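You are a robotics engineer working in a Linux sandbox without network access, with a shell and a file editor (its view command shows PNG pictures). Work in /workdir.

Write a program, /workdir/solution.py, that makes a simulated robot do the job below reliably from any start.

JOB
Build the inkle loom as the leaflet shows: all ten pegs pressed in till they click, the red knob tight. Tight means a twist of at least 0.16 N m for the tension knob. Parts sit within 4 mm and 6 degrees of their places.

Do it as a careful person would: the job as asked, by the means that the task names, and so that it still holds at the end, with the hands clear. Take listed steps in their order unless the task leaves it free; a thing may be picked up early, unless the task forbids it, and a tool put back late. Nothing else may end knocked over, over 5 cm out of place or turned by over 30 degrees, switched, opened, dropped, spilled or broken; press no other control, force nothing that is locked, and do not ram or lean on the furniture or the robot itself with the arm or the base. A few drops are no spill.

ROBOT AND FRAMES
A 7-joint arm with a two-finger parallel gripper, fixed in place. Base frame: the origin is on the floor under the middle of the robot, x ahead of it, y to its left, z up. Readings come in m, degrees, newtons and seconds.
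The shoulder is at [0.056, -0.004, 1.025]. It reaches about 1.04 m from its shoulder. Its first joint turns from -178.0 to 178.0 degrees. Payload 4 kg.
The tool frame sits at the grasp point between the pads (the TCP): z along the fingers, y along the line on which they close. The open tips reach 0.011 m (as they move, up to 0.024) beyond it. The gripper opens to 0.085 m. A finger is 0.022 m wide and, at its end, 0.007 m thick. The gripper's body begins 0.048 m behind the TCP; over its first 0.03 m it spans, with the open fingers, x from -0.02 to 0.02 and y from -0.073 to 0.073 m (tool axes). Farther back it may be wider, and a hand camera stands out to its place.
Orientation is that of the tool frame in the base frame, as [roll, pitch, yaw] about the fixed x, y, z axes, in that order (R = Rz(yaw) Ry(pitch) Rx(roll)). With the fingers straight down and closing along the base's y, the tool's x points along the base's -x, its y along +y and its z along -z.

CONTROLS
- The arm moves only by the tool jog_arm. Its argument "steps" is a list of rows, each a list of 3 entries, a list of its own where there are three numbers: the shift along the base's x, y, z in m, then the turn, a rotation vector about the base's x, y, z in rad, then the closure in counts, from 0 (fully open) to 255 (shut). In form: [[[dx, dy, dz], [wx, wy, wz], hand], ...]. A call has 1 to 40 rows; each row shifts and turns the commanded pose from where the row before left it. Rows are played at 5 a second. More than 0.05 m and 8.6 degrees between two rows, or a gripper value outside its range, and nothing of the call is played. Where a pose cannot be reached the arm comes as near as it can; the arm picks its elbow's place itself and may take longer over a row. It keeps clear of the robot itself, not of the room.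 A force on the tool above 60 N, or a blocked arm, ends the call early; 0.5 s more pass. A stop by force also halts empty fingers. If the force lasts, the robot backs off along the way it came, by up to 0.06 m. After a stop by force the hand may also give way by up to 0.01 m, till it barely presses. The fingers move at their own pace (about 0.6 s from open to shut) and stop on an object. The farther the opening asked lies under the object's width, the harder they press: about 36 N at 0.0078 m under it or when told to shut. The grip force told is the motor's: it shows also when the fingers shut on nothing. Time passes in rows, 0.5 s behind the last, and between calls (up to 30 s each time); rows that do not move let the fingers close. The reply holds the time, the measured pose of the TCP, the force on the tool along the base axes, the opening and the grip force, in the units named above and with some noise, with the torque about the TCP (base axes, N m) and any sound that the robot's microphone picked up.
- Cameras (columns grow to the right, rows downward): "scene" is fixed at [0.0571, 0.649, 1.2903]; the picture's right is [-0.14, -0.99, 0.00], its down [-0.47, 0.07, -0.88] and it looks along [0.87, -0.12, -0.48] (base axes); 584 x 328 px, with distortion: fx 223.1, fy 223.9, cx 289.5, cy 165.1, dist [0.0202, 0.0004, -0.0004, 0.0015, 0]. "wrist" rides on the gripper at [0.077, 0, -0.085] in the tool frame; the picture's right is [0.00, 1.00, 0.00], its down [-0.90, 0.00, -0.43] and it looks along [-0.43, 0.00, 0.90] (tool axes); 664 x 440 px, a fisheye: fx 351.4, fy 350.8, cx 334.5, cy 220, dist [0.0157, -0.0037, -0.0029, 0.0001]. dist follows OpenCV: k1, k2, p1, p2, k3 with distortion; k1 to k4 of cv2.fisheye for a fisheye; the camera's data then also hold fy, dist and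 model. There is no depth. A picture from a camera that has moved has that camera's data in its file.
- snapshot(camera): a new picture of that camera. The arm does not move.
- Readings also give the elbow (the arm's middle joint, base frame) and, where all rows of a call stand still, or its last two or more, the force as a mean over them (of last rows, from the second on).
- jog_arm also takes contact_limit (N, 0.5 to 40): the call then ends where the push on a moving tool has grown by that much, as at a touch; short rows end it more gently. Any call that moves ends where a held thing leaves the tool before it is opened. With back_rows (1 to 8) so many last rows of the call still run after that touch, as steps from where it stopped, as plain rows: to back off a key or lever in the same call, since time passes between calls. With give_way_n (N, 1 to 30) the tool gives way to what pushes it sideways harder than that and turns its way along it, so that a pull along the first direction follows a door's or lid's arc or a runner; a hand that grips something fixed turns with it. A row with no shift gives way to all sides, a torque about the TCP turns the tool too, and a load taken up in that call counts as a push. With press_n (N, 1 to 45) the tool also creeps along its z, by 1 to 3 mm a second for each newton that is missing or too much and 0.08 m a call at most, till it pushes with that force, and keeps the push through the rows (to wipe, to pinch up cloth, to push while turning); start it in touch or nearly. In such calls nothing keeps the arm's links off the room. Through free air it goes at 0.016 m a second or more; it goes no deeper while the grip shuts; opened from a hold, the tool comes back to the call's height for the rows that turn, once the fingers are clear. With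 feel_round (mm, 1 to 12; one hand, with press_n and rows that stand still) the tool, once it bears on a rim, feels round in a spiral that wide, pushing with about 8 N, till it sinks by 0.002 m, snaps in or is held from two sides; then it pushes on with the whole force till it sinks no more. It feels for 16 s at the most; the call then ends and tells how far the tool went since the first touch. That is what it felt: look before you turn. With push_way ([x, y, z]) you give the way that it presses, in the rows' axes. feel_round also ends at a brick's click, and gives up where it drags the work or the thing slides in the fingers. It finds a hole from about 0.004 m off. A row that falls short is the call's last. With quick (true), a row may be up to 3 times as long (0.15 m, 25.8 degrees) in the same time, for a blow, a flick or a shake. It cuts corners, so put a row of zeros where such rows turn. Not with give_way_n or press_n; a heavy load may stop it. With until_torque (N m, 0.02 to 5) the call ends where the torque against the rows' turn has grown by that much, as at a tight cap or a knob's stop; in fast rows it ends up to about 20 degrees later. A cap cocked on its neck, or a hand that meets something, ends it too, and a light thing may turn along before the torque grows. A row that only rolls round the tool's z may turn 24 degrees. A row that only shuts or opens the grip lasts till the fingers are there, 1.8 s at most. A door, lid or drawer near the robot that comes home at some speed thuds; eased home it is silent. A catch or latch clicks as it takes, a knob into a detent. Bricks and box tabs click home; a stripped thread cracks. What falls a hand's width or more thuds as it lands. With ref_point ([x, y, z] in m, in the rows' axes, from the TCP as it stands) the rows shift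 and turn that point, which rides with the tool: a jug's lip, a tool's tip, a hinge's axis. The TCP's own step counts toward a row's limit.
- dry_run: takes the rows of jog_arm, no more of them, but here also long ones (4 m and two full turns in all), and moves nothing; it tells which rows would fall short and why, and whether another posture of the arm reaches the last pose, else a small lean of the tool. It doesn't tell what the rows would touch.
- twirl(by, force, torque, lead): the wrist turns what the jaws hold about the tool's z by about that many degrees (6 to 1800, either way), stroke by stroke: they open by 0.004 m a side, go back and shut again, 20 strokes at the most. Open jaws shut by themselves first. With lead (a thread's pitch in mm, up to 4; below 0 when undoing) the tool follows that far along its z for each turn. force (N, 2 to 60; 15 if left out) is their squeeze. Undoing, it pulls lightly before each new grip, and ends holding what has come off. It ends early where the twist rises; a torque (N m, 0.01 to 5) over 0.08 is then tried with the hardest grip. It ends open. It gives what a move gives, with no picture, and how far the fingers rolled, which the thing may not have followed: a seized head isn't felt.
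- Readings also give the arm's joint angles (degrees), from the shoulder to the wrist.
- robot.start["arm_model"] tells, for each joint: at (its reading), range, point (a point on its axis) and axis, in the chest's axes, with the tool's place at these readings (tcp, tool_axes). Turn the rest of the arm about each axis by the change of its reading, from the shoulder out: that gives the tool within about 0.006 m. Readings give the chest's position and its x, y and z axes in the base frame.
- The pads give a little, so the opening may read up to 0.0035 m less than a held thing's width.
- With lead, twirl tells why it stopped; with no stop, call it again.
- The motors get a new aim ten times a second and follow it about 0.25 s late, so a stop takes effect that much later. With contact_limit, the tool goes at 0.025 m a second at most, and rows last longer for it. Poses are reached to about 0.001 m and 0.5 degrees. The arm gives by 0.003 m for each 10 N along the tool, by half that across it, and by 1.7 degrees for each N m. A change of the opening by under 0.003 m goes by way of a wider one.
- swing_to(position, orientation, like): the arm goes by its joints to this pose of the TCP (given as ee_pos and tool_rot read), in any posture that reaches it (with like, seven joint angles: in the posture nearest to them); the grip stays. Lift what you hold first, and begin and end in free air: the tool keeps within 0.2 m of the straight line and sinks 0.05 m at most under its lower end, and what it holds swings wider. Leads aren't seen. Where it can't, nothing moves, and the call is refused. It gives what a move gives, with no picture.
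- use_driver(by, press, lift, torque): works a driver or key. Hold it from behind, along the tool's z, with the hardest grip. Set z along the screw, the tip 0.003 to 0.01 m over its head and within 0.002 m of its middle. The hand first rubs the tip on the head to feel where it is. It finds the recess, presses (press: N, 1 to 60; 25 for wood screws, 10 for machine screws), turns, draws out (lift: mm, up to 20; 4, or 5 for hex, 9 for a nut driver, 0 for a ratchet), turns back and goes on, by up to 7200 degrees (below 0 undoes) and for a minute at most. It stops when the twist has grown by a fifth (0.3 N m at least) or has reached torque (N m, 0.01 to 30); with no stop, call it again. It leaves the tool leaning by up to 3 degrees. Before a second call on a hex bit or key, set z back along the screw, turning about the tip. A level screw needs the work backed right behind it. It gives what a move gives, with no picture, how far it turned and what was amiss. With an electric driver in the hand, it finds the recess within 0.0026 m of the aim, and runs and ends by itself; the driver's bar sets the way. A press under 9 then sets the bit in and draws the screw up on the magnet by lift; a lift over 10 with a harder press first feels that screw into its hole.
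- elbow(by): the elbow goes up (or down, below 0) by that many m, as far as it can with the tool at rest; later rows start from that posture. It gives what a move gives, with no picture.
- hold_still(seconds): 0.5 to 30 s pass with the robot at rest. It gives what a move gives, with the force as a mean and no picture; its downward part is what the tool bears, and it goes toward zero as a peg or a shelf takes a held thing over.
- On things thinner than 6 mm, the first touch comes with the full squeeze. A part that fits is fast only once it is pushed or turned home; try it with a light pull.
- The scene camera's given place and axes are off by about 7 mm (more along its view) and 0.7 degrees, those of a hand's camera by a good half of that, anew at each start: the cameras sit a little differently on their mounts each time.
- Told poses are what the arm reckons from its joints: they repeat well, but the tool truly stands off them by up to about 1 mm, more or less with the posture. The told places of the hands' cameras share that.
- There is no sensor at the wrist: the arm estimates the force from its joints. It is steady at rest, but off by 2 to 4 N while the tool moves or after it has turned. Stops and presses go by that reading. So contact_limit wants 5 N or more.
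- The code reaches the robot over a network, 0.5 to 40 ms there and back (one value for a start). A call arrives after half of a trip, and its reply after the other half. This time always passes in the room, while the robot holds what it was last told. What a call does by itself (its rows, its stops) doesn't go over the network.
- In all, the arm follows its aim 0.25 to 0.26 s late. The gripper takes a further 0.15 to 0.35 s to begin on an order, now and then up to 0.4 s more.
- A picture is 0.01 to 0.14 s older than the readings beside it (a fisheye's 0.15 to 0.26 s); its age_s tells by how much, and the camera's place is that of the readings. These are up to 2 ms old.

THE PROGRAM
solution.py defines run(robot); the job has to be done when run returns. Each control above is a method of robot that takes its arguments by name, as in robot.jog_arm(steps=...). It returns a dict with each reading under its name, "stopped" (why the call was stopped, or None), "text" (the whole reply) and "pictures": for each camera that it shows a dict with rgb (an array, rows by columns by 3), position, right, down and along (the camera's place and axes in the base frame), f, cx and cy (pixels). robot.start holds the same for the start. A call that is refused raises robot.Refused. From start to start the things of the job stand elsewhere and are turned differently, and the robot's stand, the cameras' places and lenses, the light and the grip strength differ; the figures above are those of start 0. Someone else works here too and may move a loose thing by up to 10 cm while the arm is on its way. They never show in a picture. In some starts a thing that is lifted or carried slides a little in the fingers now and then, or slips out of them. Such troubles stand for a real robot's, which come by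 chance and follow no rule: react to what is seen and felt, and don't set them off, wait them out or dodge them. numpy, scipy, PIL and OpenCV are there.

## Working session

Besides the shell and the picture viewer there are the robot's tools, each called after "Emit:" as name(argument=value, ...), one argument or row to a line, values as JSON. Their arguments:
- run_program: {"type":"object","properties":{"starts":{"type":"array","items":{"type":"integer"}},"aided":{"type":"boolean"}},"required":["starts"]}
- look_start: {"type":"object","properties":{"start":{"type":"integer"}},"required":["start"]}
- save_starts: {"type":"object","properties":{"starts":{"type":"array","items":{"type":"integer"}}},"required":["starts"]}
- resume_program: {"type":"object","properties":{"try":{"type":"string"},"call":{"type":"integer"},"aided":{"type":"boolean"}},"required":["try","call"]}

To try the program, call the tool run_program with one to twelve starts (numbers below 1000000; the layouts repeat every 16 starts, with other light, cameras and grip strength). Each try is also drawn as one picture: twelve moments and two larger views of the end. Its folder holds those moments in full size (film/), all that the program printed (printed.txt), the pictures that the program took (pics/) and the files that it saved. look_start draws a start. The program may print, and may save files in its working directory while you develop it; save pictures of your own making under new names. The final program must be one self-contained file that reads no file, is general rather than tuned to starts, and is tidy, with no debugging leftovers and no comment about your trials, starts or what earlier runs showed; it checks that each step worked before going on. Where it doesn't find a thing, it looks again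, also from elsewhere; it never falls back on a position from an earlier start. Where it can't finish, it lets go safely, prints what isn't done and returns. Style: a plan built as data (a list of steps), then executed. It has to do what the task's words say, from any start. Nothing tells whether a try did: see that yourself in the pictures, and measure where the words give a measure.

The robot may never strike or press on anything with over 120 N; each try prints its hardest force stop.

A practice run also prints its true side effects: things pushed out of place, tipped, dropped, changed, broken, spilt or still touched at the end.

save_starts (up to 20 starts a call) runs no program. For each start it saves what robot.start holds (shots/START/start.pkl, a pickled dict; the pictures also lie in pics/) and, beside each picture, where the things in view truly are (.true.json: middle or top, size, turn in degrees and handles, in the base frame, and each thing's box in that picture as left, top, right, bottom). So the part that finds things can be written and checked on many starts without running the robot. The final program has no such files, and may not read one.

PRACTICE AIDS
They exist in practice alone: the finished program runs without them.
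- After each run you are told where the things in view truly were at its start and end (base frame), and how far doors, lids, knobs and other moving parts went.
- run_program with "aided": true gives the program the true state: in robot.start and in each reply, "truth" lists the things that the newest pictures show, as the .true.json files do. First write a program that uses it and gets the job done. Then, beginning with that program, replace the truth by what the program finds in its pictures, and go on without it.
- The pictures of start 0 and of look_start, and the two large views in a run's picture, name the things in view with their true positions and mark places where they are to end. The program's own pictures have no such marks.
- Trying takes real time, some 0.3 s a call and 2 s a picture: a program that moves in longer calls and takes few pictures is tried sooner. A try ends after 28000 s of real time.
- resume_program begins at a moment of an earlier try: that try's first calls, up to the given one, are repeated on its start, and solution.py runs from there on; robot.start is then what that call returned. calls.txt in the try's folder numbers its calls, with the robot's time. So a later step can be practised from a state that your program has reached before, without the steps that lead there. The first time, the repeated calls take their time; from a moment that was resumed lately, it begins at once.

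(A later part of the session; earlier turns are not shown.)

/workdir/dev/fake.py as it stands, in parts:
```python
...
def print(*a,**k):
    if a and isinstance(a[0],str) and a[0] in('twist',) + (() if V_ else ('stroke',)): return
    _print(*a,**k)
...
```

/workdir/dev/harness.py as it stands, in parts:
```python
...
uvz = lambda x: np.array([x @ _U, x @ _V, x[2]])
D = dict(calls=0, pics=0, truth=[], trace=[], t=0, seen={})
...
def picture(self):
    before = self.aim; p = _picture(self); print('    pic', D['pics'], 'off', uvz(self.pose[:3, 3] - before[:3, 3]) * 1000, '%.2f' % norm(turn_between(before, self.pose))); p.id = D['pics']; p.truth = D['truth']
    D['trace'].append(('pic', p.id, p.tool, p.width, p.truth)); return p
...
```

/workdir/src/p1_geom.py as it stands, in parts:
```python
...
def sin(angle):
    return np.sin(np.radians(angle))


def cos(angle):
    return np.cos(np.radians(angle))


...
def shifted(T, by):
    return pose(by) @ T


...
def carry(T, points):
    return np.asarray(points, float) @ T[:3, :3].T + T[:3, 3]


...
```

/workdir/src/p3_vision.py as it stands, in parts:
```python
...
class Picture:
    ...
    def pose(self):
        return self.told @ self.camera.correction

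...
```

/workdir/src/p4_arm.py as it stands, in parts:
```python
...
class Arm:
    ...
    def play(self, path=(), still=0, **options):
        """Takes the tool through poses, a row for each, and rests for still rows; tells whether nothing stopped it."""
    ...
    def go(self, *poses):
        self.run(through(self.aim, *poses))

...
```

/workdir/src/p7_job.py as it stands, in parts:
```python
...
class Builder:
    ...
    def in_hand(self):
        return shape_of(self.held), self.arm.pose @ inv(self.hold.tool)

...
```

```bash
cd /workdir; cat dev/build.py; cat dev/harness.py 2>/dev/null | head -150; ls dev tmp; cat tmp/x_top.py
```

```text
"""build.py final | build.py dev [resume=state.pkl] [steps='lambda P,i: P[i:]'] [extra=file]"""
import sys,glob
src=''.join(open(f).read() for f in sorted(glob.glob('/workdir/src/p*.py')))
o=dict(a.split('=',1) for a in sys.argv[2:])
if sys.argv[1]=='dev':
    src+=open('/workdir/dev/harness.py').read()
    src+='RESUME = %r\nSTEPS = lambda P, i: %s\n'%(o.get('resume') and '/workdir/runs/'+o['resume'],o.get('steps','P[i:]'))
    if 'extra' in o: src+=open(o['extra']).read()
compile(src,'solution.py','exec'); open('/workdir/solution.py','w').write(src); print(len(src.split('\n')),'lines')


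# ======================= development harness (not part of the final program)
import sys, pickle, time, traceback, inspect
sys.stdout = open('log.txt', 'w', buffering=1)
np.set_printoptions(precision=1, suppress=True, linewidth=220)
_U = np.array([1, -1, 0]) / 2 ** .5; _V = np.array([1, 1, 0]) / 2 ** .5
uvz = lambda x: np.array([x @ _U, x @ _V, x[2]])
D = dict(calls=0, pics=0, truth=[], trace=[], t=0, seen={})
_TN = {'block': 'tension block', 'washer': 'brass washer', 'knob': 'tension knob', 'peg': 'warp peg', 'base': 'loom base'}
_MID = {'block': (0, -0.030, 0), 'peg': (0, -0.0295, 0), 'base': (0, 0, 0), 'mat': (0, 0, 0), 'hole': (0, 0, 0)}
class Logged:
    def __init__(s, robot): s.r = robot; s.start = robot.start; s.Refused = robot.Refused
    def __getattr__(s, name):
        def call(**kw):
            t0 = D['t']
            try: r = getattr(s.r, name)(**kw)
            except s.Refused as e:
                D['calls'] += 1; print('    REFUSED', name, e); raise
            D['calls'] += 1; D['t'] = r.get('time', t0); D['now'] = r.get('truth', [])
            if name == 'snapshot':
                D['pics'] += 1; D['truth'] = r.get('truth', [])
            else:
                opts = {k: v for k, v in kw.items() if k not in ('steps', 'position', 'orientation')}
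                who = [f.function for f in inspect.stack(0)[1:7] if f.function not in ('play', 'run', 'go', 'call', '<lambda>')][:2]
                if who[0] != 'picture' or r['stopped']:
                    print('    c%d t%.1f %s %s n%d' % (D['calls'], D['t'], name if name != 'jog_arm' else '', '<'.join(who), len(kw.get('steps', []))), opts or '', uvz(np.array(r['ee_pos'])) * 1000, 'F', uvz(np.array(r.get('mean force', r['force']))), 'w%.1f' % (r['grip_width'] * 1000), 'q', np.round(r['joint angles']).astype(int), r.get('heard', ''), (r['stopped'] or '')[:90], 'SHORT ' + r['text'].split('out of reach')[1][:200] if 'out of reach' in r['text'] else '')
            return r
        return call
_picture = Arm.picture
def picture(self):
    before = self.aim; p = _picture(self); print('    pic', D['pics'], 'off', uvz(self.pose[:3, 3] - before[:3, 3]) * 1000, '%.2f' % norm(turn_between(before, self.pose))); p.id = D['pics']; p.truth = D['truth']
    D['trace'].append(('pic', p.id, p.tool, p.width, p.truth)); return p
Arm.picture = picture
def _err(kind, T, truth):
    c = carry(T, _MID[kind] if kind in _MID else middle_of(kind))
    ts = [t for t in truth if t['name'] == _TN.get(kind, kind)]
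    if not ts: return ''
    t = min(ts, key=lambda t: norm(c - t['centre']))
    return 'err %s yaw %.1f/%.0f tilt %.1f/%.0f' % (uvz(c - t['centre']) * 1000, np.degrees(np.arctan2(T[1, 0], T[0, 0])), t['yaw'], tilt_of(T), t['tilt'])
_KIND = {id(v): k for k, v in SHAPES.items()}
_fit = fit
def fit(shape, start, pictures, slack, reaches=(8, 4, 2, 1), others=(), about=np.eye(4), calibrate=False):
    before = pictures[0].camera.correction.copy()
    f = _fit(shape, start, pictures, slack, reaches, others, about, calibrate)
    who = sys._getframe(1).f_code.co_name; kind = _KIND[id(shape)]
    D['trace'].append(('fit', who, kind, start, [p.id for p in pictures], slack, reaches, [(_KIND[id(s)], T) for s, T in others], about, calibrate, before, f.pose, f.support))
    if who != '<genexpr>':
        m = inv(start) @ f.pose
        print('  fit#%d' % (len(D['trace']) - 1), who, kind, [p.id for p in pictures], 'sup %.2f n%d' % (f.support, f.count), 'moved', uvz(carry(f.pose, about[:3, 3]) - carry(start, about[:3, 3])) * 1000, turn_between(np.eye(4), m), _err(kind, f.pose, pictures[-1].truth) if kind != 'base' else 'at %s yaw %.2f' % (uvz(f.pose[:3, 3]) * 1000, np.degrees(np.arctan2(f.pose[1, 0], f.pose[0, 0]))))
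    if calibrate: print('  correction', pictures[0].camera.correction[:3, 3] * 1000, turn_between(np.eye(4), pictures[0].camera.correction) * 10)
    return f
_recognise = Scout.recognise
def recognise(self, kind, pictures, around, span, others, count=1):
    t0 = time.process_time(); found = _recognise(self, kind, pictures, around, span, others, count)
    D['trace'].append(('recognise', kind, [p.id for p in pictures], around, span, [(_KIND[id(s)], T) for s, T in others], count, self.room.mat, pictures[0].camera.correction, found))
    print('  recognise#%d' % (len(D['trace']) - 1), kind, [p.id for p in pictures], len(found), 'of', count, 'cpu %.1f' % (time.process_time() - t0))
    for T in found:
        sup = [e[-1] for e in D['trace'] if e[0] == 'fit' and e[-2] is T]
        print('      ', carry(inv(self.room.base) @ T, middle_of(kind)) * 1000, 'sup %.2f' % sup[0] if sup else '', _err(kind, T, [t for p in pictures for t in p.truth]))
    return found
Scout.recognise = recognise
_pick = Builder.pick
def pick(self, name, hold, path):
    print('  pick', name, 'tilt', round(180 - tilt_of(hold.tool)), 'w', hold.width, 'cost', round(hold.cost)); _pick(self, name, hold, path)
Builder.pick = pick
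def _save(b):
    for k, (s, T) in b.room.fixtures.items(): pass
    return dict(base=b.room.base, mat=b.room.mat, loose=dict(b.room.loose), fitted=dict(b.room.fitted), fixtures={k: (s.boxes, T) for k, (s, T) in b.room.fixtures.items()}, correction=b.arm.camera.correction, green=b.arm.camera.green, surveys=b.scout.surveys, opening=b.arm.opening, held=b.held, aim=b.arm.aim, wound=b.wound, hold=b.hold and vars(b.hold))
def _load(b, s):
    b.room.base, b.room.mat, b.room.loose, b.room.fitted = s['base'], s['mat'], s['loose'], s['fitted']
    for k, (boxes, T) in s['fixtures'].items():
        sh = Shape(1); sh.boxes = boxes; b.room.fixtures[k] = sh, T
    b.arm.camera.correction, b.arm.camera.green, b.scout.surveys, b.arm.opening, b.held = s['correction'], s['green'], s['surveys'], s['opening'], s['held']
    b.wound = s.get('wound', 0)
    b.hold = s['hold'] and Hold(**s['hold'])
_attempt = attempt
def attempt(builder, step, refusal):
    D['builder'] = builder; D['step'] = FULL_PLAN.index(step) if step in FULL_PLAN else -1
    pickle.dump(dict(_save(builder), step=FULL_PLAN.index(step) if step in FULL_PLAN else -1, start=D['start']), open('state_%d.pkl' % D['calls'], 'wb'))
    print('STEP', FULL_PLAN.index(step) if step in FULL_PLAN else -1, step.words, 'call', D['calls'], 't', D['t'], 'cpu %.0f' % time.process_time())
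    return _attempt(builder, step, refusal)
_tinit = Trouble.__init__
def _trouble(self, *a):
    _tinit(self, *a); print('TROUBLE', 'c%d' % D['calls'], 'p%d' % D['pics'], *a)
Trouble.__init__ = _trouble
FULL_PLAN = list(PLAN)
def mark(b, step=-1):
    pickle.dump(dict(_save(b), step=step, start=D['start']), open('state_%d.pkl' % D['calls'], 'wb')); print('MARK call', D['calls'])
_run = run
def run(robot):
    global PLAN
    r = Logged(robot); D['start'] = robot.start
    if RESUME:
        st = pickle.load(open(RESUME, 'rb')); D['start'] = st['start']; D['calls'] = int(RESUME.split('_')[-1][:-4])
        r.start = st['start']; _init = Builder.__init__
        def init(self, rb):
            _init(self, rb); _load(self, st); self.arm.aim = st.get('aim', self.arm.aim); self.arm.play(still=1); self.arm.aim = st.get('aim', self.arm.pose)
        Builder.__init__ = init
    PLAN = STEPS(FULL_PLAN, st['step'] if RESUME else 0)
    try: _run(r)
    except Exception: traceback.print_exc(file=sys.stdout)
    finally:
        print('END t', D['t'], 'calls', D['calls'], 'pics', D['pics'], 'cpu %.0f' % time.process_time())
        pickle.dump(D['trace'], open('trace.pkl', 'wb'))
        if 'builder' in D: mark(D['builder'], D['step'] + 1)
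        L = open('log.txt').read().split('\n')
        sys.stdout = sys.__stdout__
        print('\n'.join(l[:170] for l in L if l.startswith(('TROUBLE', 'END', 'Not done', 'The loom', 'Traceback')) or 'Error' in l or 'REFUSED' in l))
dev:
build.py
data.py
ed.py
explore_head.py
fake.py
geo.py
harness.py
kin_test.py
mech_head.py
mech_post.py
mont.py
pinv_test.py
replay.py
survey.py
vis.py

tmp:
a.png
a.py
b.png
b.py
e.py
f.py
f1.txt
f2.txt
m.png
m2.png
m_scene0.png
m_scene1.png
m_scene2.png
m_scene3.png
m_wrist0.png
m_wrist1.png
m_wrist2.png
m_wrist3.png
tw.py
x_knob.py
x_knob2.py
x_servo.py
x_top.py
x_z.py
def rel(b,tag):
    arm=b.arm; c=carry(b.in_hand()[1],(0,-0.0295,0)); now=D['now']
    pegs=[t for t in now if t['name']=='warp peg']
    me=min(pegs,key=lambda t:norm(c-t['centre'])); post=[t for t in now if t['name']=='tall post'][0]
    below=sorted([t for t in pegs if t is not me and abs((np.array(t['centre'])-c)@_U)<0.02],key=lambda t:-t['centre'][2])
    print('REL',tag,'me',uvz(np.array(me['centre']))*1000,me['tilt'],'believed',uvz(c)*1000,'post',uvz(np.array(post['centre']))*1000,post['tilt'],'below',[(round(t['centre']@_V*1000,1),round(t['centre'][2]*1000)) for t in below[:2]],'F',uvz(arm.force),arm.heard)
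def twist_in(self,home,give):
    arm,tool=self.arm,self.hold.tool
    print('SNAP',[t['name'] for t in arm.robot.snapshot(camera='scene').get('truth',[])].count('warp peg'))
    def twist(H,depth,advance,amp=14):
        arm.play([H@pose(Y*(depth+advance*i/8),Y*a*amp/2)@tool for i,a in enumerate((1,2,1,0,-1,-2,-1,0),1)],quick=amp>16)
    for dx,rise in [(0,r) for r in (0,-1,1,-2,2,-1.5,1.5)]+[(1,0),(-1,0),(1.7,0),(-1.7,0)]:
        H=shifted(home,Z*rise/1000+home[:3,0]*dx/1000)
        arm.go(H@pose(Y*-0.014)@tool)
        for d in np.arange(-0.014,0.0001,0.0028): twist(H,d,0.0028)
        rel(self,'dx %.1f rise %.1f'%(dx,rise))
        for d in (0.002,-0.005,-0.012): twist(H,d,-0.007)
    H=home@pose(turn=X*-2)
    arm.go(H@pose(Y*-0.014)@tool); arm.heard=''
    for d in list(np.arange(-0.014,0.009,0.002))+[0.0101]*8:
        twist(H,d,0.002*(d<0.01)); rel(self,'pitch2 %.0f'%(d*1000+2))
        if 'snap' in arm.heard: return True
    for k in range(6):
        twist(H,0.01,0,30); rel(self,'amp30')
        if 'snap' in arm.heard: return True
    raise KeyError
Builder.twist_in=twist_in
```

```bash
cd /workdir; grep REL runs/024_start26/log.txt | cut -c1-260; cat tmp/tw.py; python3 tmp/tw.py 023_start26 | cut -c1-400; python3 tmp/tw.py 023_start10 | cut -c1-400
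```

```text
REL dx 0.0 rise 0.0 me [200.8 728.3 974. ] 91 believed [200.5 729.4 973.5] post [200.1 770.  876. ] 88 below [(np.float64(734.7), 935), (np.float64(732.6), 895)] F [-0.8 -1.1 -0.2] 
REL dx 0.0 rise -1.0 me [200.1 729.  974. ] 92 believed [200.  729.9 972.6] post [200.1 770.  876. ] 88 below [(np.float64(734.7), 935), (np.float64(732.6), 895)] F [-1.2 -2.9  0.8] 
REL dx 0.0 rise 1.0 me [200.1 729.  975. ] 90 believed [200.8 730.  974.5] post [200.8 770.7 876. ] 88 below [(np.float64(734.7), 935), (np.float64(732.6), 895)] F [-0.6 -2.3 -0.1] 
REL dx 0.0 rise -2.0 me [200.8 729.7 972. ] 90 believed [201.2 730.4 971.4] post [200.1 772.9 876. ] 87 below [(np.float64(738.2), 936), (np.float64(735.4), 896)] F [-0.4 -4.   0.2] 
REL dx 0.0 rise 2.0 me [201.5 729.  976. ] 88 believed [201.4 730.2 975.9] post [201.5 770.  876. ] 88 below [(np.float64(734.0), 935), (np.float64(732.6), 895)] F [-2.3 -1.9 -0.4] 
REL dx 0.0 rise -1.5 me [200.8 729.7 973. ] 88 believed [201.2 730.8 972.4] post [200.1 772.9 877. ] 87 below [(np.float64(738.2), 937), (np.float64(735.4), 897)] F [-0.4 -3.  -0.9] 
REL dx 0.0 rise 1.5 me [202.2 729.7 975. ] 91 believed [202.  730.2 975.5] post [201.5 770.  876. ] 88 below [(np.float64(734.7), 935), (np.float64(732.6), 895)] F [-0.4 -1.8 -0.8] 
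REL dx 1.0 rise 0.0 me [202.9 730.4 974. ] 92 believed [202.8 730.9 974.2] post [201.5 770.  876. ] 88 below [(np.float64(734.7), 936), (np.float64(733.3), 896)] F [-1.1 -1.6 -0.1] 
REL dx -1.0 rise 0.0 me [200.8 729.7 973. ] 94 believed [200.7 730.6 973.1] post [200.8 770.7 876. ] 88 below [(np.float64(734.7), 935), (np.float64(733.3), 895)] F [-2.3 -2.8 -2.7] 
REL dx 1.7 rise 0.0 me [203.6 729.7 972. ] 95 believed [204.1 731.1 973.7] post [202.2 770.7 876. ] 88 below [(np.float64(734.7), 936), (np.float64(732.6), 896)] F [-0.9 -2.5 -0.4] 
REL dx -1.7 rise 0.0 me [201.5 729.  968. ] 93 believed [201.1 730.9 973.7] post [200.1 772.9 876. ] 87 below [(np.float64(738.2), 937), (np.float64(735.4), 897)] F [-1.1 -3.8 -0.4] 
REL pitch2 -12 me [203.6 715.6 970. ] 90 believed [203.1 717.4 975.6] post [200.1 765.8 876. ] 90 below [(np.float64(728.3), 934), (np.float64(728.3), 894)] F [-0.8 -0.1 -1.5] 
REL pitch2 -10 me [202.9 717.7 969. ] 90 believed [202.6 719.5 974.9] post [200.1 765.8 876. ] 90 below [(np.float64(728.3), 934), (np.float64(728.3), 894)] F [-1.8 -0.2 -1.2] 
REL pitch2 -8 me [202.2 719.8 970. ] 90 believed [202.1 721.4 975.1] post [200.1 767.2 876. ] 90 below [(np.float64(729.7), 934), (np.float64(729.7), 894)] F [-0.1 -1.8 -0.7] 
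REL pitch2 -6 me [202.2 722.7 970. ] 90 believed [202.1 724.4 975.2] post [200.1 768.6 876. ] 89 below [(np.float64(732.6), 935), (np.float64(731.1), 895)] F [-2.1 -0.2 -1.9] 
REL pitch2 -4 me [202.2 724.1 969. ] 90 believed [202.  725.7 974.4] post [200.1 770.  876. ] 89 below [(np.float64(734.0), 935), (np.float64(732.6), 895)] F [-1.3 -0.9 -1. ] 
REL pitch2 -2 me [202.9 726.2 968. ] 90 believed [202.9 727.7 973.8] post [199.4 770.7 876. ] 88 below [(np.float64(735.4), 936), (np.float64(734.0), 896)] F [ 1.1 -2.8  0.6] 
REL pitch2 0 me [202.2 728.3 969. ] 90 believed [201.7 730.  974.2] post [199.4 772.2 876. ] 87 below [(np.float64(736.8), 936), (np.float64(735.4), 896)] F [-1.6 -1.4 -0.4] 
REL pitch2 2 me [201.5 730.4 969. ] 90 believed [201.6 732.3 974.2] post [199.4 773.6 877. ] 87 below [(np.float64(739.6), 937), (np.float64(736.8), 897)] F [ 0.2 -2.2 -0.4] 
REL pitch2 4 me [202.2 732.6 968. ] 90 believed [202.4 734.4 974. ] post [200.1 774.3 877. ] 86 below [(np.float64(741.0), 937), (np.float64(738.2), 898)] F [-0.6 -2.6 -0.3] 
REL pitch2 6 me [201.5 734.7 968. ] 90 believed [201.3 736.8 973.4] post [200.1 775.7 877. ] 86 below [(np.float64(743.9), 938), (np.float64(739.6), 898)] F [-0.6 -2.3  0.5] 
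REL pitch2 8 me [202.2 736.8 967. ] 90 believed [202.1 739.1 972.7] post [200.1 777.1 877. ] 85 below [(np.float64(745.3), 939), (np.float64(741.0), 899)] F [-1.8 -3.   0.3] 
REL pitch2 10 me [202.2 739.6 968. ] 90 believed [201.6 741.6 973.2] post [199.4 779.2 877. ] 84 below [(np.float64(747.4), 939), (np.float64(742.5), 899)] F [-1.1 -2.8 -1.4] 
REL pitch2 12 me [202.2 739.6 968. ] 90 believed [202.6 741.4 973.3] post [200.1 778.5 877. ] 84 below [(np.float64(746.7), 939), (np.float64(742.5), 899)] F [-0.9 -1.9 -0.1] 
REL pitch2 12 me [201.5 738.9 968. ] 90 believed [202.  740.7 973.2] post [200.1 778.5 877. ] 85 below [(np.float64(746.7), 939), (np.float64(742.5), 899)] F [-1.2 -2.9 -0.1] 
REL pitch2 12 me [202.2 739.6 967. ] 90 believed [202.1 741.4 972.9] post [199.4 779.2 877. ] 84 below [(np.float64(746.7), 939), (np.float64(742.5), 899)] F [-0.9 -2.8 -0.7] 
REL pitch2 12 me [202.2 739.6 968. ] 90 believed [202.4 741.2 973.4] post [200.1 778.5 877. ] 85 below [(np.float64(746.7), 939), (np.float64(742.5), 899)] F [-0.4 -2.8 -1.7] 
REL pitch2 12 me [202.2 739.6 968. ] 90 believed [201.9 741.3 973.1] post [200.1 778.5 877. ] 85 below [(np.float64(746.7), 939), (np.float64(742.5), 899)] F [-1.1 -1.3  0.5] 
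REL pitch2 12 me [201.5 738.9 968. ] 90 believed [202.1 741.  973.2] post [200.1 778.5 877. ] 85 below [(np.float64(746.7), 939), (np.float64(742.5), 899)] F [-1.2 -1.9 -1. ] 
REL pitch2 12 me [202.2 739.6 968. ] 90 believed [202.2 741.4 973.3] post [199.4 779.2 877. ] 85 below [(np.float64(746.7), 939), (np.float64(742.5), 899)] F [-0.9 -3.3 -0.1] 
REL pitch2 12 me [202.2 739.6 968. ] 90 believed [202.1 741.3 973.2] post [199.4 779.2 877. ] 85 below [(np.float64(746.7), 939), (np.float64(742.5), 899)] F [-1.3 -2.3 -0.2] 
REL amp30 me [200.8 739.6 968. ] 90 believed [200.7 741.1 973.5] post [199.4 779.2 877. ] 85 below [(np.float64(746.7), 939), (np.float64(742.5), 899)] F [ 0.8 -2.9 -0.5] 
REL amp30 me [201.5 738.9 967. ] 90 believed [201.4 741.  972.8] post [200.1 778.5 877. ] 85 below [(np.float64(746.7), 939), (np.float64(742.5), 899)] F [-0.6 -3.6 -1. ] 
REL amp30 me [201.5 738.9 968. ] 90 believed [201.9 740.7 973.4] post [200.1 778.5 877. ] 85 below [(np.float64(746.7), 939), (np.float64(742.5), 899)] F [-1.3 -2.1 -0.2] 
REL amp30 me [200.8 738.2 967. ] 90 believed [200.6 740.7 973. ] post [200.1 778.5 877. ] 85 below [(np.float64(746.7), 939), (np.float64(742.5), 899)] F [-0.6 -2.1 -0.7] 
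REL amp30 me [202.2 739.6 968. ] 90 believed [202.3 741.5 973.3] post [199.4 779.2 877. ] 85 below [(np.float64(748.1), 939), (np.float64(742.5), 899)] F [ 0.  -1.7 -1. ] 
REL amp30 me [201.5 738.9 967. ] 90 believed [201.2 740.7 973. ] post [199.4 779.2 877. ] 85 below [(np.float64(746.7), 939), (np.float64(742.5), 899)] F [-1.6 -2.4 -0.7] 
import sys,re,glob
for name in sys.argv[1:]:
    print('==',name); cur=[]; 
    for l in open(glob.glob('/workdir/runs/'+name+'*')[0]+'/log.txt'):
        if l.startswith('twist'):
            m=re.match(r'twist (\S+) \[\s*(\S+)\s+(\S+)\s+(\S+)\s*\] ?(.*)',l); cur.append((float(m[1]),float(m[3]),m[5]))
        elif cur and not l.startswith('    c'):
            top=max(range(len(cur)),key=lambda i:cur[i][0]); print('    ',' '.join('%4.1f'%-c[1] for c in cur[:top+1]),'| back',' '.join('%.1f'%-c[1] for c in cur[top+1:]),cur[-1][2]); cur=[]
        if l.startswith('STEP') and 'peg' in l: print(l[:45].strip())
== 023_start26
STEP 8 press peg 1 into the short post call 1
     -0.1  0.1  0.6 -0.7  1.9  2.7  4.2  2.3 | back  snap
STEP 9 press peg 2 into the short post call 1
     -0.5  0.8  0.2  1.2  1.7  2.0  2.6  1.6 | back  snap
STEP 10 press peg 1 into the tall post call 2
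     -0.8  0.1  0.6  2.7  2.9  0.7  3.0  4.0  2.1 | back  snap
STEP 11 press peg 2 into the tall post call 2
     -0.2  0.3 -0.4  1.1  1.6  3.5  2.9  2.5  5.0 | back  snap
STEP 12 press peg 3 into the tall post call 2
     -0.4 -0.5 -1.9  0.2  0.9 -0.4  0.3  1.6  2.0 | back  snap
STEP 13 press peg 4 into the tall post call 3
     -0.4  0.4 -0.4  0.2  0.1  3.0  0.9  2.0  1.7  2.4  2.2  2.6  3.1 | back  snap
STEP 14 press peg 5 into the tall post call 3
      0.1  1.3  0.5  2.1  0.3  1.1  1.4  1.8  0.7  2.3  2.9  3.3  2.3  3.1 | back 0.6 -0.1 0.3 0.4 1.0 
      1.8  0.9  1.3  1.9  1.5  1.4  1.7  2.1  2.0  3.4  2.5  2.5  3.6  2.9 | back 2.6 0.4 2.0 0.9 1.1 
      0.6 -0.4  2.1  0.9 -0.3  1.4  1.5  1.8  2.3  1.8  2.6  2.5  3.0  2.4 | back 2.3 1.2 0.6 1.1 0.4 
      1.0  2.6  1.0  0.9  0.6  1.1  1.9  1.0  3.1  3.5  3.6  3.8  2.6  2.9 | back 2.9 0.0 0.7 0.1 0.4 
     -2.4 -1.3 -1.8 -1.2 -0.3  0.9 -0.1  0.0  0.7  0.6  0.7  0.5 -0.8 -0.0 | back 0.5 -0.1 -0.9 -1.7 -2.2 
     -2.0 -2.2  0.0 -0.4 -0.4  1.2 -0.6  0.4  0.1 -0.3  0.0 -0.6 -1.6  0.1 | back 0.3 0.8 -1.3 -2.1 -2.1 
     -2.3 -2.1 -0.9 -2.2 -0.1  0.4 -1.0  0.2 -0.6 -0.8 -0.1  0.3  1.1  0.7 | back 0.2 -0.5 -0.5 -1.8 -1.4 
     -2.5 -2.6 -2.3  0.0  0.1 -0.7  0.4 -0.3 -0.1  0.6 -0.7  1.1  0.6  0.0 | back 0.2 0.1 0.1 -1.9 -1.5 
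      0.6  0.5  0.4  0.2  1.3  1.2  1.1  0.9  3.1  1.7  1.9  1.4  2.7  2.8 | back 1.3 0.3 -0.1 -0.9 -0.2 
     -0.8  0.6 -0.5  0.4 -1.7  0.1  0.9  1.1  0.8  0.0  1.0  1.7  2.4  2.2 | back 2.3 -0.3 0.6 0.1 -1.0 
      0.2 -0.6 -0.3 -0.2 -0.1  0.2  0.0  1.5  0.9  2.8  1.7  2.4  2.6  2.0 | back 1.0 -0.2 0.5 -0.8 0.4 
     -0.3 -0.6 -0.2 -0.8 -0.1 -0.5  2.4  1.9  2.0  2.4  2.7  1.2  2.9  1.5 | back 2.8 2.4 0.1 0.4 0.2 
== 023_start10
STEP 8 press peg 1 into the short post call 1
      1.6  3.5  4.6  4.9  4.7  6.0  5.7  3.1  3.0  4.9 | back -0.0 0.1 -2.1 
     -0.2  1.5  1.9  1.9  3.2  3.9  3.4 | back  snap
STEP 9 press peg 2 into the short post call 2
      1.0  2.7  0.9  3.0  0.7  3.4  4.7  4.8  4.8 | back  snap
STEP 10 press peg 1 into the tall post call 2
      1.6  2.5  3.2  1.8  2.3  6.2  5.7 | back  snap
STEP 11 press peg 2 into the tall post call 2
      2.5  0.0  0.9  3.6  4.1  3.5  2.8 | back  snap
STEP 12 press peg 3 into the tall post call 2
      1.5  2.0  0.7  3.4  2.1  2.9  4.1  3.8  3.6  3.9 | back  snap
STEP 13 press peg 4 into the tall post call 3
     -1.7 -1.5 -1.2 -2.6 -3.1  0.4  0.1  2.1  1.2  1.6  1.8  0.8  0.9 | back 0.2 -3.5 0.7 -0.8 
     -2.4 -1.6 -1.3 -0.3 -0.8  1.6 -0.3  2.0 -0.3 -0.0  0.6  1.6  0.4 | back -2.2 0.3 -1.3 -3.2 
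     -2.6 -3.4 -0.6 -0.6  0.5 -0.3  0.9 -0.7 -1.0  1.2  0.5 -0.7 -0.9 | back 0.7 -0.2 -0.2 -2.6 
      0.0 -1.6 -0.2  0.1 -0.2  1.4  0.7  0.3  2.2  0.4 | back  snap
STEP 14 press peg 5 into the tall post call 4
     -2.0 -0.9 -1.3 -3.0 -0.7  1.5 -0.3  0.8  1.7 -0.5  0.4  1.3 -0.8  1.9 | back 0.6 -0.8 -0.8 -1.5 -2.2 
     -2.6  0.1 -0.7 -1.1 -0.1 -0.5 -2.3 -1.5 -0.9 -1.0  0.4  1.0  1.6  1.7 | back -0.4 -2.8 0.0 -0.3 -0.8 
     -1.0 -2.4 -2.1  0.9 -1.2 -1.5 -1.3 -0.8  0.9 -0.4  0.8  0.8  0.4  0.6 | back -0.4 1.3 -1.6 -0.6 -2.9 
     -1.4 -0.0 -0.2 -1.2 -0.5  0.9  0.6 -0.3  0.5 -0.2  2.5  1.7 -1.2  2.3 | back 2.2 1.5 0.2 -2.3 -0.1 
      2.9  3.1  1.7  0.1  2.9  4.3  3.2  4.6  6.1  3.9  3.7  4.1  5.0  4.4 | back 4.0 1.5 2.5 0.9 2.8 
      2.6  2.7  2.4  1.6  2.5  2.0  3.0  2.8  5.0  3.0  3.9  0.8  4.2  3.4 | back 3.7 -0.1 1.2 1.2 1.3 
      1.5  1.3  2.7  0.8  4.3  3.8  1.2  3.2  3.7  4.7  2.9  4.4  4.1  3.7 | back 4.9 3.2 0.4 1.1 1.8 
      2.9 -0.6  3.0  0.6  1.0  3.2  4.3  3.5  3.7  4.1  4.4  3.7  4.0  4.0 | back 3.8 0.8 2.0 3.9 2.2 
     -0.0  0.6 -1.2  0.3 -1.1 -1.3  0.4 -1.8  1.0  1.1 -0.2  0.0 -0.2  0.6 | back -0.5 -0.2 -1.0 -2.4 -0.5 
     -1.8 -1.5  0.1 -2.2 -2.4 -1.9  0.4 -0.1  1.5  2.3  1.3  0.3  1.2  1.0 | back 1.3 -2.0 -1.7 -3.8 -3.1 
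     -1.4  0.5 -1.2 -1.2 -0.3 -0.4 -0.1  0.3  1.3  0.9  0.3  1.3  1.0  0.5 | back 1.9 -0.1 -0.8 -1.5 0.6 
     -0.9  0.3 -1.1 -2.3 -1.2  1.1  0.7  1.5 -0.6 -0.4  0.4 -0.5 -1.0  1.3 | back 1.0 -0.6 -1.1 -3.5 -2.5 
     -1.0 -1.7 -2.0 -2.0 -0.2 -2.4 -1.6 -0.3  1.0  0.1  1.0 -0.5 -0.4  1.6 | back -0.5 -0.5 -3.1 -2.2 -0.8 
     -3.5 -1.4 -0.3 -1.9 -1.2 -2.3 -0.7  0.2  2.0  0.1 -0.3  0.1  1.0  1.2 | back -0.9 -2.5 0.0 -1.6 -2.9 
     -1.0 -1.9  0.0 -1.1 -1.1  0.3  1.8  0.1 -1.3  0.5  1.1  1.2  0.3  1.6 | back 0.3 1.5 -1.6 -1.8 -2.3 
     -2.0 -3.0  0.2 -2.8 -1.3 -1.2 -0.4  2.3 -0.1  0.9  0.3 -1.1  0.5 -0.8 | back 0.8 -1.5 -3.3 -2.0 -1.6 
```

```bash
cd /workdir; cat > tmp/x_top.py <<'EOF'
def rel(b,tag):
    arm=b.arm; c=carry(b.in_hand()[1],(0,-0.0295,0)); now=D['now']
    pegs=[t for t in now if t['name']=='warp peg']
    me=min(pegs,key=lambda t:norm(c-t['centre'])); post=[t for t in now if t['name']=='tall post'][0]
    below=sorted([t for t in pegs if t is not me and abs((np.array(t['centre'])-c)@_U)<0.02],key=lambda t:-t['centre'][2])
    P=np.array([uvz(np.array(t['centre'])) for t in below])*1000; k=np.arange(1,len(P)+1)
    slope,hole=np.polyfit(k,P,1); m=uvz(np.array(me['centre']))*1000
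    print('REL',tag,'left',hole-m,'tilt',me['tilt'],'lean %.1f'%np.degrees(-slope[1]/40),'me',m,'bel',uvz(c)*1000-m,'F',uvz(arm.force),'g %.0f'%D.get('g',0),arm.heard)
    return (hole-m)[1],np.degrees(-slope[1]/40)
def twist_in(self,home,give):
    arm,tool=self.arm,self.hold.tool
    arm.robot.snapshot(camera='scene')
    def twist(H,depth,advance,amp=14):
        arm.play([H@pose(Y*(depth+advance*i/8),Y*a*amp/2)@tool for i,a in enumerate((1,2,1,0,-1,-2,-1,0),1)],quick=amp>16)
    H=shifted(home,Z*0.0006)@pose(turn=X*-2)
    arm.go(H@pose(Y*-0.014)@tool); arm.heard=''
    d=-0.014
    for k in range(60):
        adv=0.003 if d<0.0009 else 0.001 if k<10 or lean<2.8 else 0
        amp=14 if k<35 else 30
        twist(H,d,adv,amp); d+=adv; left,lean=rel(self,'amp %d d %.0f'%(amp,d*1000))
        if 'snap' in arm.heard: return True
    raise KeyError
Builder.twist_in=twist_in
EOF
python3 dev/build.py dev resume=023_start26/state_335.pkl steps='P[i:i+1]' extra=tmp/x_top.py
```

```text
1598 lines
```

Emit:
resume_program(
  try="023_start26",
  call=335,
  aided=true,
)

```text
start 26: the program ran to its end; ended at 549 s after 40 calls; force stops 0; side effects: none; picture: runs/025_start26/film.png
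truly, at the start (base frame, m): short post middle [0.87, 0.121, 0.758], turned 105.0 degrees; tall post middle [1.007, -0.031, 0.755], turned -163.0 degrees; medium post middle [0.635, 0.171, 0.758], turned -41.0 degrees; tension block middle [0.527, 0.315, 0.762], turned -45.0 degrees; brass washer middle [0.605, 0.237, 0.76], turned -45.0 degrees; warp peg middle [0.329, 0.527, 0.763], turned -45.0 degrees; warp peg middle [0.359, 0.497, 0.763], turned -45.0 degrees; warp peg middle [0.389, 0.468, 0.763], turned -45.0 degrees; warp peg middle [0.418, 0.438, 0.763], turned -45.0 degrees; warp peg middle [0.448, 0.408, 0.763], turned -45.0 degrees; warp peg middle [0.421, 0.619, 0.763], turned -45.0 degrees; warp peg middle [0.451, 0.589, 0.763], turned -45.0 degrees; warp peg middle [0.48, 0.56, 0.763], turned -45.0 degrees; warp peg middle [0.51, 0.53, 0.763], turned -45.0 degrees; warp peg middle [0.54, 0.5, 0.763], turned -45.0 degrees; tension knob middle [0.412, 0.324, 0.753], turned 112.0 degrees
truly, at the end (base frame, m): short post middle [0.623, 0.461, 0.816], turned -45.0 degrees; tall post middle [0.682, 0.399, 0.876], turned -45.0 degrees; medium post middle [0.814, 0.269, 0.836], turned -45.0 degrees; tension block middle [0.527, 0.315, 0.762], turned -45.0 degrees; brass washer middle [0.605, 0.237, 0.76], turned -45.0 degrees; warp peg middle [0.329, 0.527, 0.763], turned -45.0 degrees; warp peg middle [0.359, 0.498, 0.763], turned -45.0 degrees; warp peg middle [0.654, 0.372, 0.933], turned -46.0 degrees; warp peg middle [0.656, 0.373, 0.853], turned -46.0 degrees; warp peg middle [0.596, 0.433, 0.813], turned -45.0 degrees; warp peg middle [0.421, 0.619, 0.763], turned -45.0 degrees; warp peg middle [0.653, 0.37, 0.973], turned -45.0 degrees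; warp peg middle [0.655, 0.372, 0.893], turned -46.0 degrees; warp peg middle [0.657, 0.374, 0.813], turned -45.0 degrees; warp peg middle [0.595, 0.433, 0.853], turned -45.0 degrees; tension knob middle [0.411, 0.324, 0.753], turned 112.0 degrees
The loom is built.
END t 548.9 calls 375 pics 6 cpu 2
```

```bash
cd /workdir; grep -v '^    c' runs/025_start26/log.txt | cut -c1-220
```

```text
STEP 14 press peg 5 into the tall post call 336 t 492.2 cpu 1
    pic 1 off [-2.6  1.5 -0.1] 0.23
    pic 2 off [-1.5  1.3  0.5] 0.16
  recognise#4 peg [1, 2] 1 of 1 cpu 0.4
       [-347.5  -13.9  -21.7]  err [ 0.7 -0.4 -0.8] yaw -45.1/-45 tilt 0.0/90
  pick peg 5 tilt 15 w 0.014 cost 0
    pic 3 off [-0.9  1.   0.5] 0.22
  fit#6 confirm peg [1, 2, 3] sup 0.86 n414 moved [0.1 0.2 0.2] [ 0.1 -0.  -0. ] err [ 0.8 -0.2 -0.6] yaw -45.1/-45 tilt 0.1/90
  fit#7 confirm peg [3] sup 0.89 n138 moved [0.1 0.3 0. ] [-0.  0.  0.] err [ 1.   0.1 -0.6] yaw -45.1/-45 tilt 0.0/90
    pic 4 off [-0.3 -0.2  1. ] 0.24
  fit#9 check_hold peg [4] sup 0.87 n54 moved [0.1 0.5 0.4] [-0.5  0.   0. ] err [-0.2  0.6 -0.7] yaw -45.5/-46 tilt 0.2/90
  fit#10 check_base base [4] sup 0.98 n358 moved [-0.4 -0.1 -0.1] [ 0.  -0.  -0.2] at [249.7 746.4 783.9] yaw -45.71
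    pic 5 off [-0.7  0.2  0.4] 0.25
  fit#12 find_hole hole [5] sup 1.00 n18 moved [ 0.6 -2.1 -0. ] [ 0. -0.  0.] 
REL amp 14 d -11 left [ 0.7 11.3 -3. ] tilt 88 lean -0.5 me [200.1 716.3 976. ] bel [-0.4  0.8 -0.1] F [-0.1 -0.1  0.3] g 0 
REL amp 14 d -8 left [-0.4  9.5 -4. ] tilt 88 lean -0.2 me [200.1 719.1 977. ] bel [-0.2  1.  -0.7] F [0.3 1.4 0.2] g 0 
REL amp 14 d -5 left [-1.1  8.8 -2. ] tilt 88 lean 0.2 me [200.1 722.  976. ] bel [-0.   1.  -0.3] F [ 0.2 -0.2  0. ] g 0 
REL amp 14 d -2 left [ 0.   9.2 -1. ] tilt 88 lean 1.5 me [199.4 725.5 976. ] bel [ 0.3  1.  -0. ] F [-0.4  0.1  0.9] g 0 
REL amp 14 d 1 left [ 0.   7.8 -1. ] tilt 88 lean 1.8 me [200.1 727.6 976. ] bel [-0.1  0.9  0.2] F [-0.8 -2.3  1.3] g 0 
REL amp 14 d 2 left [ 0.   4.9 -1. ] tilt 89 lean 1.2 me [200.1 729.  976. ] bel [-0.   0.4 -0.5] F [-1.5  1.1  0.3] g 0 
REL amp 14 d 3 left [-0.7  4.2 -1. ] tilt 88 lean 1.2 me [200.8 729.7 976. ] bel [-0.6  0.8  0.2] F [-0.4 -0.8  0.5] g 0 
REL amp 14 d 4 left [ 0.4  3.9 -1. ] tilt 88 lean 1.6 me [200.8 731.1 976. ] bel [0.1 0.6 0.1] F [-0.9 -1.5  0.8] g 0 
REL amp 14 d 5 left [-0.4  4.6 -1. ] tilt 88 lean 1.9 me [200.8 731.1 976. ] bel [-0.1  1.1 -0. ] F [-1.1 -2.3 -0.4] g 0 
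REL amp 14 d 6 left [-1.1  3.2  0. ] tilt 89 lean 1.9 me [201.5 733.3 976. ] bel [-0.3  0.4 -0.1] F [ 0.2 -0.4  2. ] g 0 
REL amp 14 d 7 left [0.7 3.5 0. ] tilt 89 lean 2.2 me [200.8 734.  976. ] bel [ 0.4  0.9 -0.1] F [-1.  -1.6  0.9] g 0 
REL amp 14 d 8 left [-0.4  3.2 -1. ] tilt 88 lean 2.2 me [201.5 734.7 977. ] bel [-0.4  1.  -0.9] F [ 0.4 -2.1  0.6] g 0 
REL amp 14 d 9 left [ 0.   3.5 -1. ] tilt 88 lean 2.5 me [202.2 735.4 977. ] bel [-0.3  0.8 -0.7] F [-0.1 -1.8  3.1] g 0 
REL amp 14 d 10 left [ 0.4  3.2 -0. ] tilt 88 lean 2.9 me [200.8 736.8 976. ] bel [0.4 0.6 0.2] F [-0.5 -0.6 -0.4] g 0 
REL amp 14 d 10 left [ 0.4  1.8 -0.5] tilt 89 lean 2.6 me [201.5 737.5 976. ] bel [0.1 0.2 0.2] F [ 0.1 -2.7  1.6] g 0 
REL amp 14 d 11 left [-0.4  0.4  0. ] tilt 89 lean 2.2 me [201.5 737.5 976. ] bel [0.2 0.4 0. ] F [-1.  -2.3  0. ] g 0 snap
The loom is built.
END t 548.9 calls 375 pics 6 cpu 2
MARK call 375
```

```bash
cd /workdir; cat > tmp/x_top.py <<'EOF'
def rel(b):
    arm=b.arm; c=carry(b.in_hand()[1],(0,-0.0295,0)); now=D['now']
    pegs=[t for t in now if t['name']=='warp peg']
    me=min(pegs,key=lambda t:norm(c-t['centre'])); post=[t for t in now if t['name']=='tall post'][0]
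    below=sorted([t for t in pegs if t is not me and abs((np.array(t['centre'])-c)@_U)<0.02],key=lambda t:-t['centre'][2])
    P=np.array([uvz(np.array(t['centre'])) for t in below])*1000; k=np.arange(1,len(P)+1)
    slope,hole=np.polyfit(k,P,1); m=uvz(np.array(me['centre']))*1000
    return (hole-m)[1],np.degrees(-slope[1]/40),me['tilt'],uvz(c)*1000-m
def twist_in(self,home,give):
    arm,tool=self.arm,self.hold.tool
    arm.robot.snapshot(camera='scene')
    def twist(H,depth,advance,r):
        arm.play([H@pose((r*cos(45*i),depth+advance*i/8,r*sin(45*i)),Y*a*8)@tool for i,a in enumerate((1,2,1,0,-1,-2,-1,0),1)])
    for rise,dx,r in [(0.6,0,0),(0.6,0,0.8),(-0.6,0,0),(-0.6,0,0.8),(1.8,0,0),(1.8,0,0.8),(0.6,1.2,0),(0.6,1.2,0.8),(0.6,-1.2,0),(0.6,-1.2,0.8),(-1.8,0,1.3),(0.6,0,0)]:
        arm.go(home@pose(Y*-0.02)@tool); arm.picture(); arm.robot.snapshot(camera='scene'); arm.play(still=1)
        _,_,tilt,off=rel(self)
        H=shifted(home,Z*(rise+off[2])/1000+home[:3,0]*dx/1000)@pose(turn=X*-2)
        arm.go(H@pose(Y*-0.014)@tool); arm.heard=''
        d=-0.014; L=[]
        for k in range(26):
            adv=0.002 if d<0.0009 else 0.0015 if lean<2.8 else 0
            twist(H,d,adv,r/1000); d+=adv; left,lean,tilt2,off2=rel(self); L.append('%.0f/%.0f'%(left,lean))
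            if 'snap' in arm.heard: print('SNAP',rise,dx,r,L[5:]); return True
            if left<2.9 or (k>10 and left>10): break
        print('VAR rise',rise,'dx',dx,'r',r,'tilt',tilt,tilt2,'off',off,off2,len(L),' '.join(L[5:]))
        while d>-0.012: twist(H,d,-0.004,0); d-=0.004
    raise KeyError
Builder.twist_in=twist_in
EOF
python3 dev/build.py dev resume=023_start26/state_335.pkl steps='P[i:i+1]' extra=tmp/x_top.py
```

```text
1602 lines
```

Emit:
resume_program(
  try="023_start26",
  call=335,
  aided=true,
)

```text
start 26: the program ran to its end; ended at 1098 s after 339 calls; force stops 0; side effects: none; picture: runs/026_start26/film.png
truly, at the start (base frame, m): short post middle [0.87, 0.121, 0.758], turned 105.0 degrees; tall post middle [1.007, -0.031, 0.755], turned -163.0 degrees; medium post middle [0.635, 0.171, 0.758], turned -41.0 degrees; tension block middle [0.527, 0.315, 0.762], turned -45.0 degrees; brass washer middle [0.605, 0.237, 0.76], turned -45.0 degrees; warp peg middle [0.329, 0.527, 0.763], turned -45.0 degrees; warp peg middle [0.359, 0.497, 0.763], turned -45.0 degrees; warp peg middle [0.389, 0.468, 0.763], turned -45.0 degrees; warp peg middle [0.418, 0.438, 0.763], turned -45.0 degrees; warp peg middle [0.448, 0.408, 0.763], turned -45.0 degrees; warp peg middle [0.421, 0.619, 0.763], turned -45.0 degrees; warp peg middle [0.451, 0.589, 0.763], turned -45.0 degrees; warp peg middle [0.48, 0.56, 0.763], turned -45.0 degrees; warp peg middle [0.51, 0.53, 0.763], turned -45.0 degrees; warp peg middle [0.54, 0.5, 0.763], turned -45.0 degrees; tension knob middle [0.412, 0.324, 0.753], turned 112.0 degrees
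truly, at the end (base frame, m): short post middle [0.625, 0.463, 0.816], turned -46.0 degrees; tall post middle [0.684, 0.401, 0.876], turned -46.0 degrees; medium post middle [0.815, 0.27, 0.836], turned -46.0 degrees; tension block middle [0.527, 0.315, 0.762], turned -45.0 degrees; brass washer middle [0.588, 0.253, 0.752], turned 112.0 degrees; warp peg middle [0.33, 0.528, 0.763], turned -45.0 degrees; warp peg middle [0.36, 0.498, 0.763], turned -45.0 degrees; warp peg middle [0.656, 0.373, 0.932], turned -46.0 degrees; warp peg middle [0.657, 0.375, 0.854], turned -46.0 degrees; warp peg middle [0.598, 0.435, 0.814], turned -46.0 degrees; warp peg middle [0.422, 0.62, 0.763], turned -45.0 degrees; warp peg middle [0.603, 0.301, 0.759], turned -67.0 degrees; warp peg middle [0.656, 0.374, 0.894], turned -46.0 degrees; warp peg middle [0.658, 0.375, 0.814], turned -45.0 degrees; warp peg middle [0.597, 0.435, 0.854], turned -46.0 degrees; tension knob middle [0.412, 0.324, 0.75], turned 109.0 degrees
Traceback (most recent call last):
KeyError
END t 1097.7 calls 674 pics 30 cpu 3
```

```bash
cd /workdir; grep -E '^(VAR|SNAP)' runs/026_start26/log.txt | cut -c1-260
```

```text
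VAR rise 0.6 dx 0 r 0 tilt 90 89 off [-0.3  1.1 -0.3] [ 0.7  1.  -0.5] 17 10/1 8/1 8/2 5/1 5/2 4/2 3/2 4/3 4/3 3/3 4/3 3/3
VAR rise 0.6 dx 0 r 0.8 tilt 91 90 off [-0.4  1.3 -0.2] [ 0.2  1.1 -0.4] 13 10/2 8/1 7/2 6/2 4/2 3/2 3/2 3/2
VAR rise -0.6 dx 0 r 0 tilt 93 92 off [ 0.3  1.  -0.4] [-0.   0.4 -0.5] 13 10/1 8/1 7/2 6/2 5/2 4/2 3/2 2/2
VAR rise -0.6 dx 0 r 0.8 tilt 94 95 off [ 0.6  2.1 -0.2] [-0.1  2.1 -0. ] 16 10/1 10/1 9/2 7/2 5/2 4/2 4/2 3/2 3/3 3/3 2/3
VAR rise 1.8 dx 0 r 0 tilt 97 93 off [0.3 2.3 0.1] [0.6 2.1 0.1] 26 10/1 9/1 9/2 8/2 6/2 5/2 5/2 3/2 4/3 4/2 4/3 5/4 5/4 5/4 4/3 5/4 5/4 5/3 5/4 5/4 4/3
VAR rise 1.8 dx 0 r 0.8 tilt 95 92 off [-0.5  2.1  0.6] [0.3 1.8 0.8] 15 9/0 11/1 8/2 7/2 6/2 4/2 4/2 3/2 4/3 2/3
VAR rise 0.6 dx 1.2 r 0 tilt 94 92 off [-0.   2.3  1. ] [-0.1  1.7  1. ] 16 9/0 10/1 8/2 8/2 6/2 5/2 5/2 3/2 4/2 3/3 3/3
VAR rise 0.6 dx 1.2 r 0.8 tilt 94 90 off [0.3 3.1 2.3] [0.3 4.4 6.4] 12 11/1 10/1 11/1 11/2 11/2 10/2 11/3
VAR rise 0.6 dx -1.2 r 0 tilt 91 93 off [-0.2  3.8  6.3] [-0.6  4.   5.7] 18 10/-0 10/0 9/1 10/2 9/2 7/2 4/1 5/2 4/2 4/2 4/3 4/3 3/3
VAR rise 0.6 dx -1.2 r 0.8 tilt 94 94 off [-0.5  4.3  6.9] [ 2.5 -2.1 50.6] 7 9/-1 -0/-2
VAR rise -1.8 dx 0 r 1.3 tilt 94 94 off [ -1.9 -19.4  40.8] [-0.7  2.8 81.6] 12 46/38 46/38 46/38 46/38 46/38 46/38 46/38
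VAR rise 0.6 dx 0 r 0 tilt 94 94 off [ -1.6 -18.6  41.2] [-1.4  2.2 85.5] 12 46/38 46/38 46/38 46/38 46/38 46/38 46/38
```

```bash
cd /workdir; grep -E '^(VAR|    pic)' runs/026_start26/log.txt | cut -c1-100; ls runs/026_start26/pics | head -40
```

```text
    pic 1 off [-2.3  1.7  0.4] 0.17
    pic 2 off [-1.7  1.2  0.1] 0.29
    pic 3 off [-0.7  1.4 -0. ] 0.44
    pic 4 off [-0.4  0.3  0.3] 0.14
    pic 5 off [-0.1  0.6  0.1] 0.26
    pic 7 off [ 0.1  0.  -0.1] 0.26
VAR rise 0.6 dx 0 r 0 tilt 90 89 off [-0.3  1.1 -0.3] [ 0.7  1.  -0.5] 17 10/1 8/1 8/2 5/1 5/2 4/2 3
    pic 9 off [-0.1  0.2  1. ] 0.07
VAR rise 0.6 dx 0 r 0.8 tilt 91 90 off [-0.4  1.3 -0.2] [ 0.2  1.1 -0.4] 13 10/2 8/1 7/2 6/2 4/2 3/2
    pic 11 off [ 1.3  0.7 -1.2] 0.25
VAR rise -0.6 dx 0 r 0 tilt 93 92 off [ 0.3  1.  -0.4] [-0.   0.4 -0.5] 13 10/1 8/1 7/2 6/2 5/2 4/2 
    pic 13 off [ 1.6  0.4 -1. ] 0.21
VAR rise -0.6 dx 0 r 0.8 tilt 94 95 off [ 0.6  2.1 -0.2] [-0.1  2.1 -0. ] 16 10/1 10/1 9/2 7/2 5/2 4
    pic 15 off [ 2.1 -0.1 -2.7] 0.23
VAR rise 1.8 dx 0 r 0 tilt 97 93 off [0.3 2.3 0.1] [0.6 2.1 0.1] 26 10/1 9/1 9/2 8/2 6/2 5/2 5/2 3/2
    pic 17 off [ 2.   0.4 -0.4] 0.09
VAR rise 1.8 dx 0 r 0.8 tilt 95 92 off [-0.5  2.1  0.6] [0.3 1.8 0.8] 15 9/0 11/1 8/2 7/2 6/2 4/2 4/
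    pic 19 off [ 2.4  0.6 -2.8] 0.14
VAR rise 0.6 dx 1.2 r 0 tilt 94 92 off [-0.   2.3  1. ] [-0.1  1.7  1. ] 16 9/0 10/1 8/2 8/2 6/2 5/2
    pic 21 off [ 2.8 -0.1 -1.7] 0.15
VAR rise 0.6 dx 1.2 r 0.8 tilt 94 90 off [0.3 3.1 2.3] [0.3 4.4 6.4] 12 11/1 10/1 11/1 11/2 11/2 10/
    pic 23 off [ 2.3  0.7 -2.7] 0.15
VAR rise 0.6 dx -1.2 r 0 tilt 91 93 off [-0.2  3.8  6.3] [-0.6  4.   5.7] 18 10/-0 10/0 9/1 10/2 9/2
    pic 25 off [ 2.7  0.4 -1. ] 0.07
VAR rise 0.6 dx -1.2 r 0.8 tilt 94 94 off [-0.5  4.3  6.9] [ 2.5 -2.1 50.6] 7 9/-1 -0/-2
    pic 27 off [-1.6  1.  -0.8] 0.29
VAR rise -1.8 dx 0 r 1.3 tilt 94 94 off [ -1.9 -19.4  40.8] [-0.7  2.8 81.6] 12 46/38 46/38 46/38 46
    pic 29 off [-1.2  1.6 -0.8] 0.40
VAR rise 0.6 dx 0 r 0 tilt 94 94 off [ -1.6 -18.6  41.2] [-1.4  2.2 85.5] 12 46/38 46/38 46/38 46/38
382_wrist.json
382_wrist.png
385_wrist.json
385_wrist.png
388_wrist.json
388_wrist.png
395_wrist.json
395_wrist.png
398_wrist.json
398_wrist.png
399_scene.json
399_scene.png
402_wrist.json
402_wrist.png
403_scene.json
403_scene.png
432_wrist.json
432_wrist.png
433_scene.json
433_scene.png
458_wrist.json
458_wrist.png
459_scene.json
459_scene.png
484_wrist.json
484_wrist.png
485_scene.json
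485_scene.png
514_wrist.json
514_wrist.png
515_scene.json
515_scene.png
554_wrist.json
554_wrist.png
555_scene.json
555_scene.png
583_wrist.json
583_wrist.png
584_scene.json
584_scene.png
```

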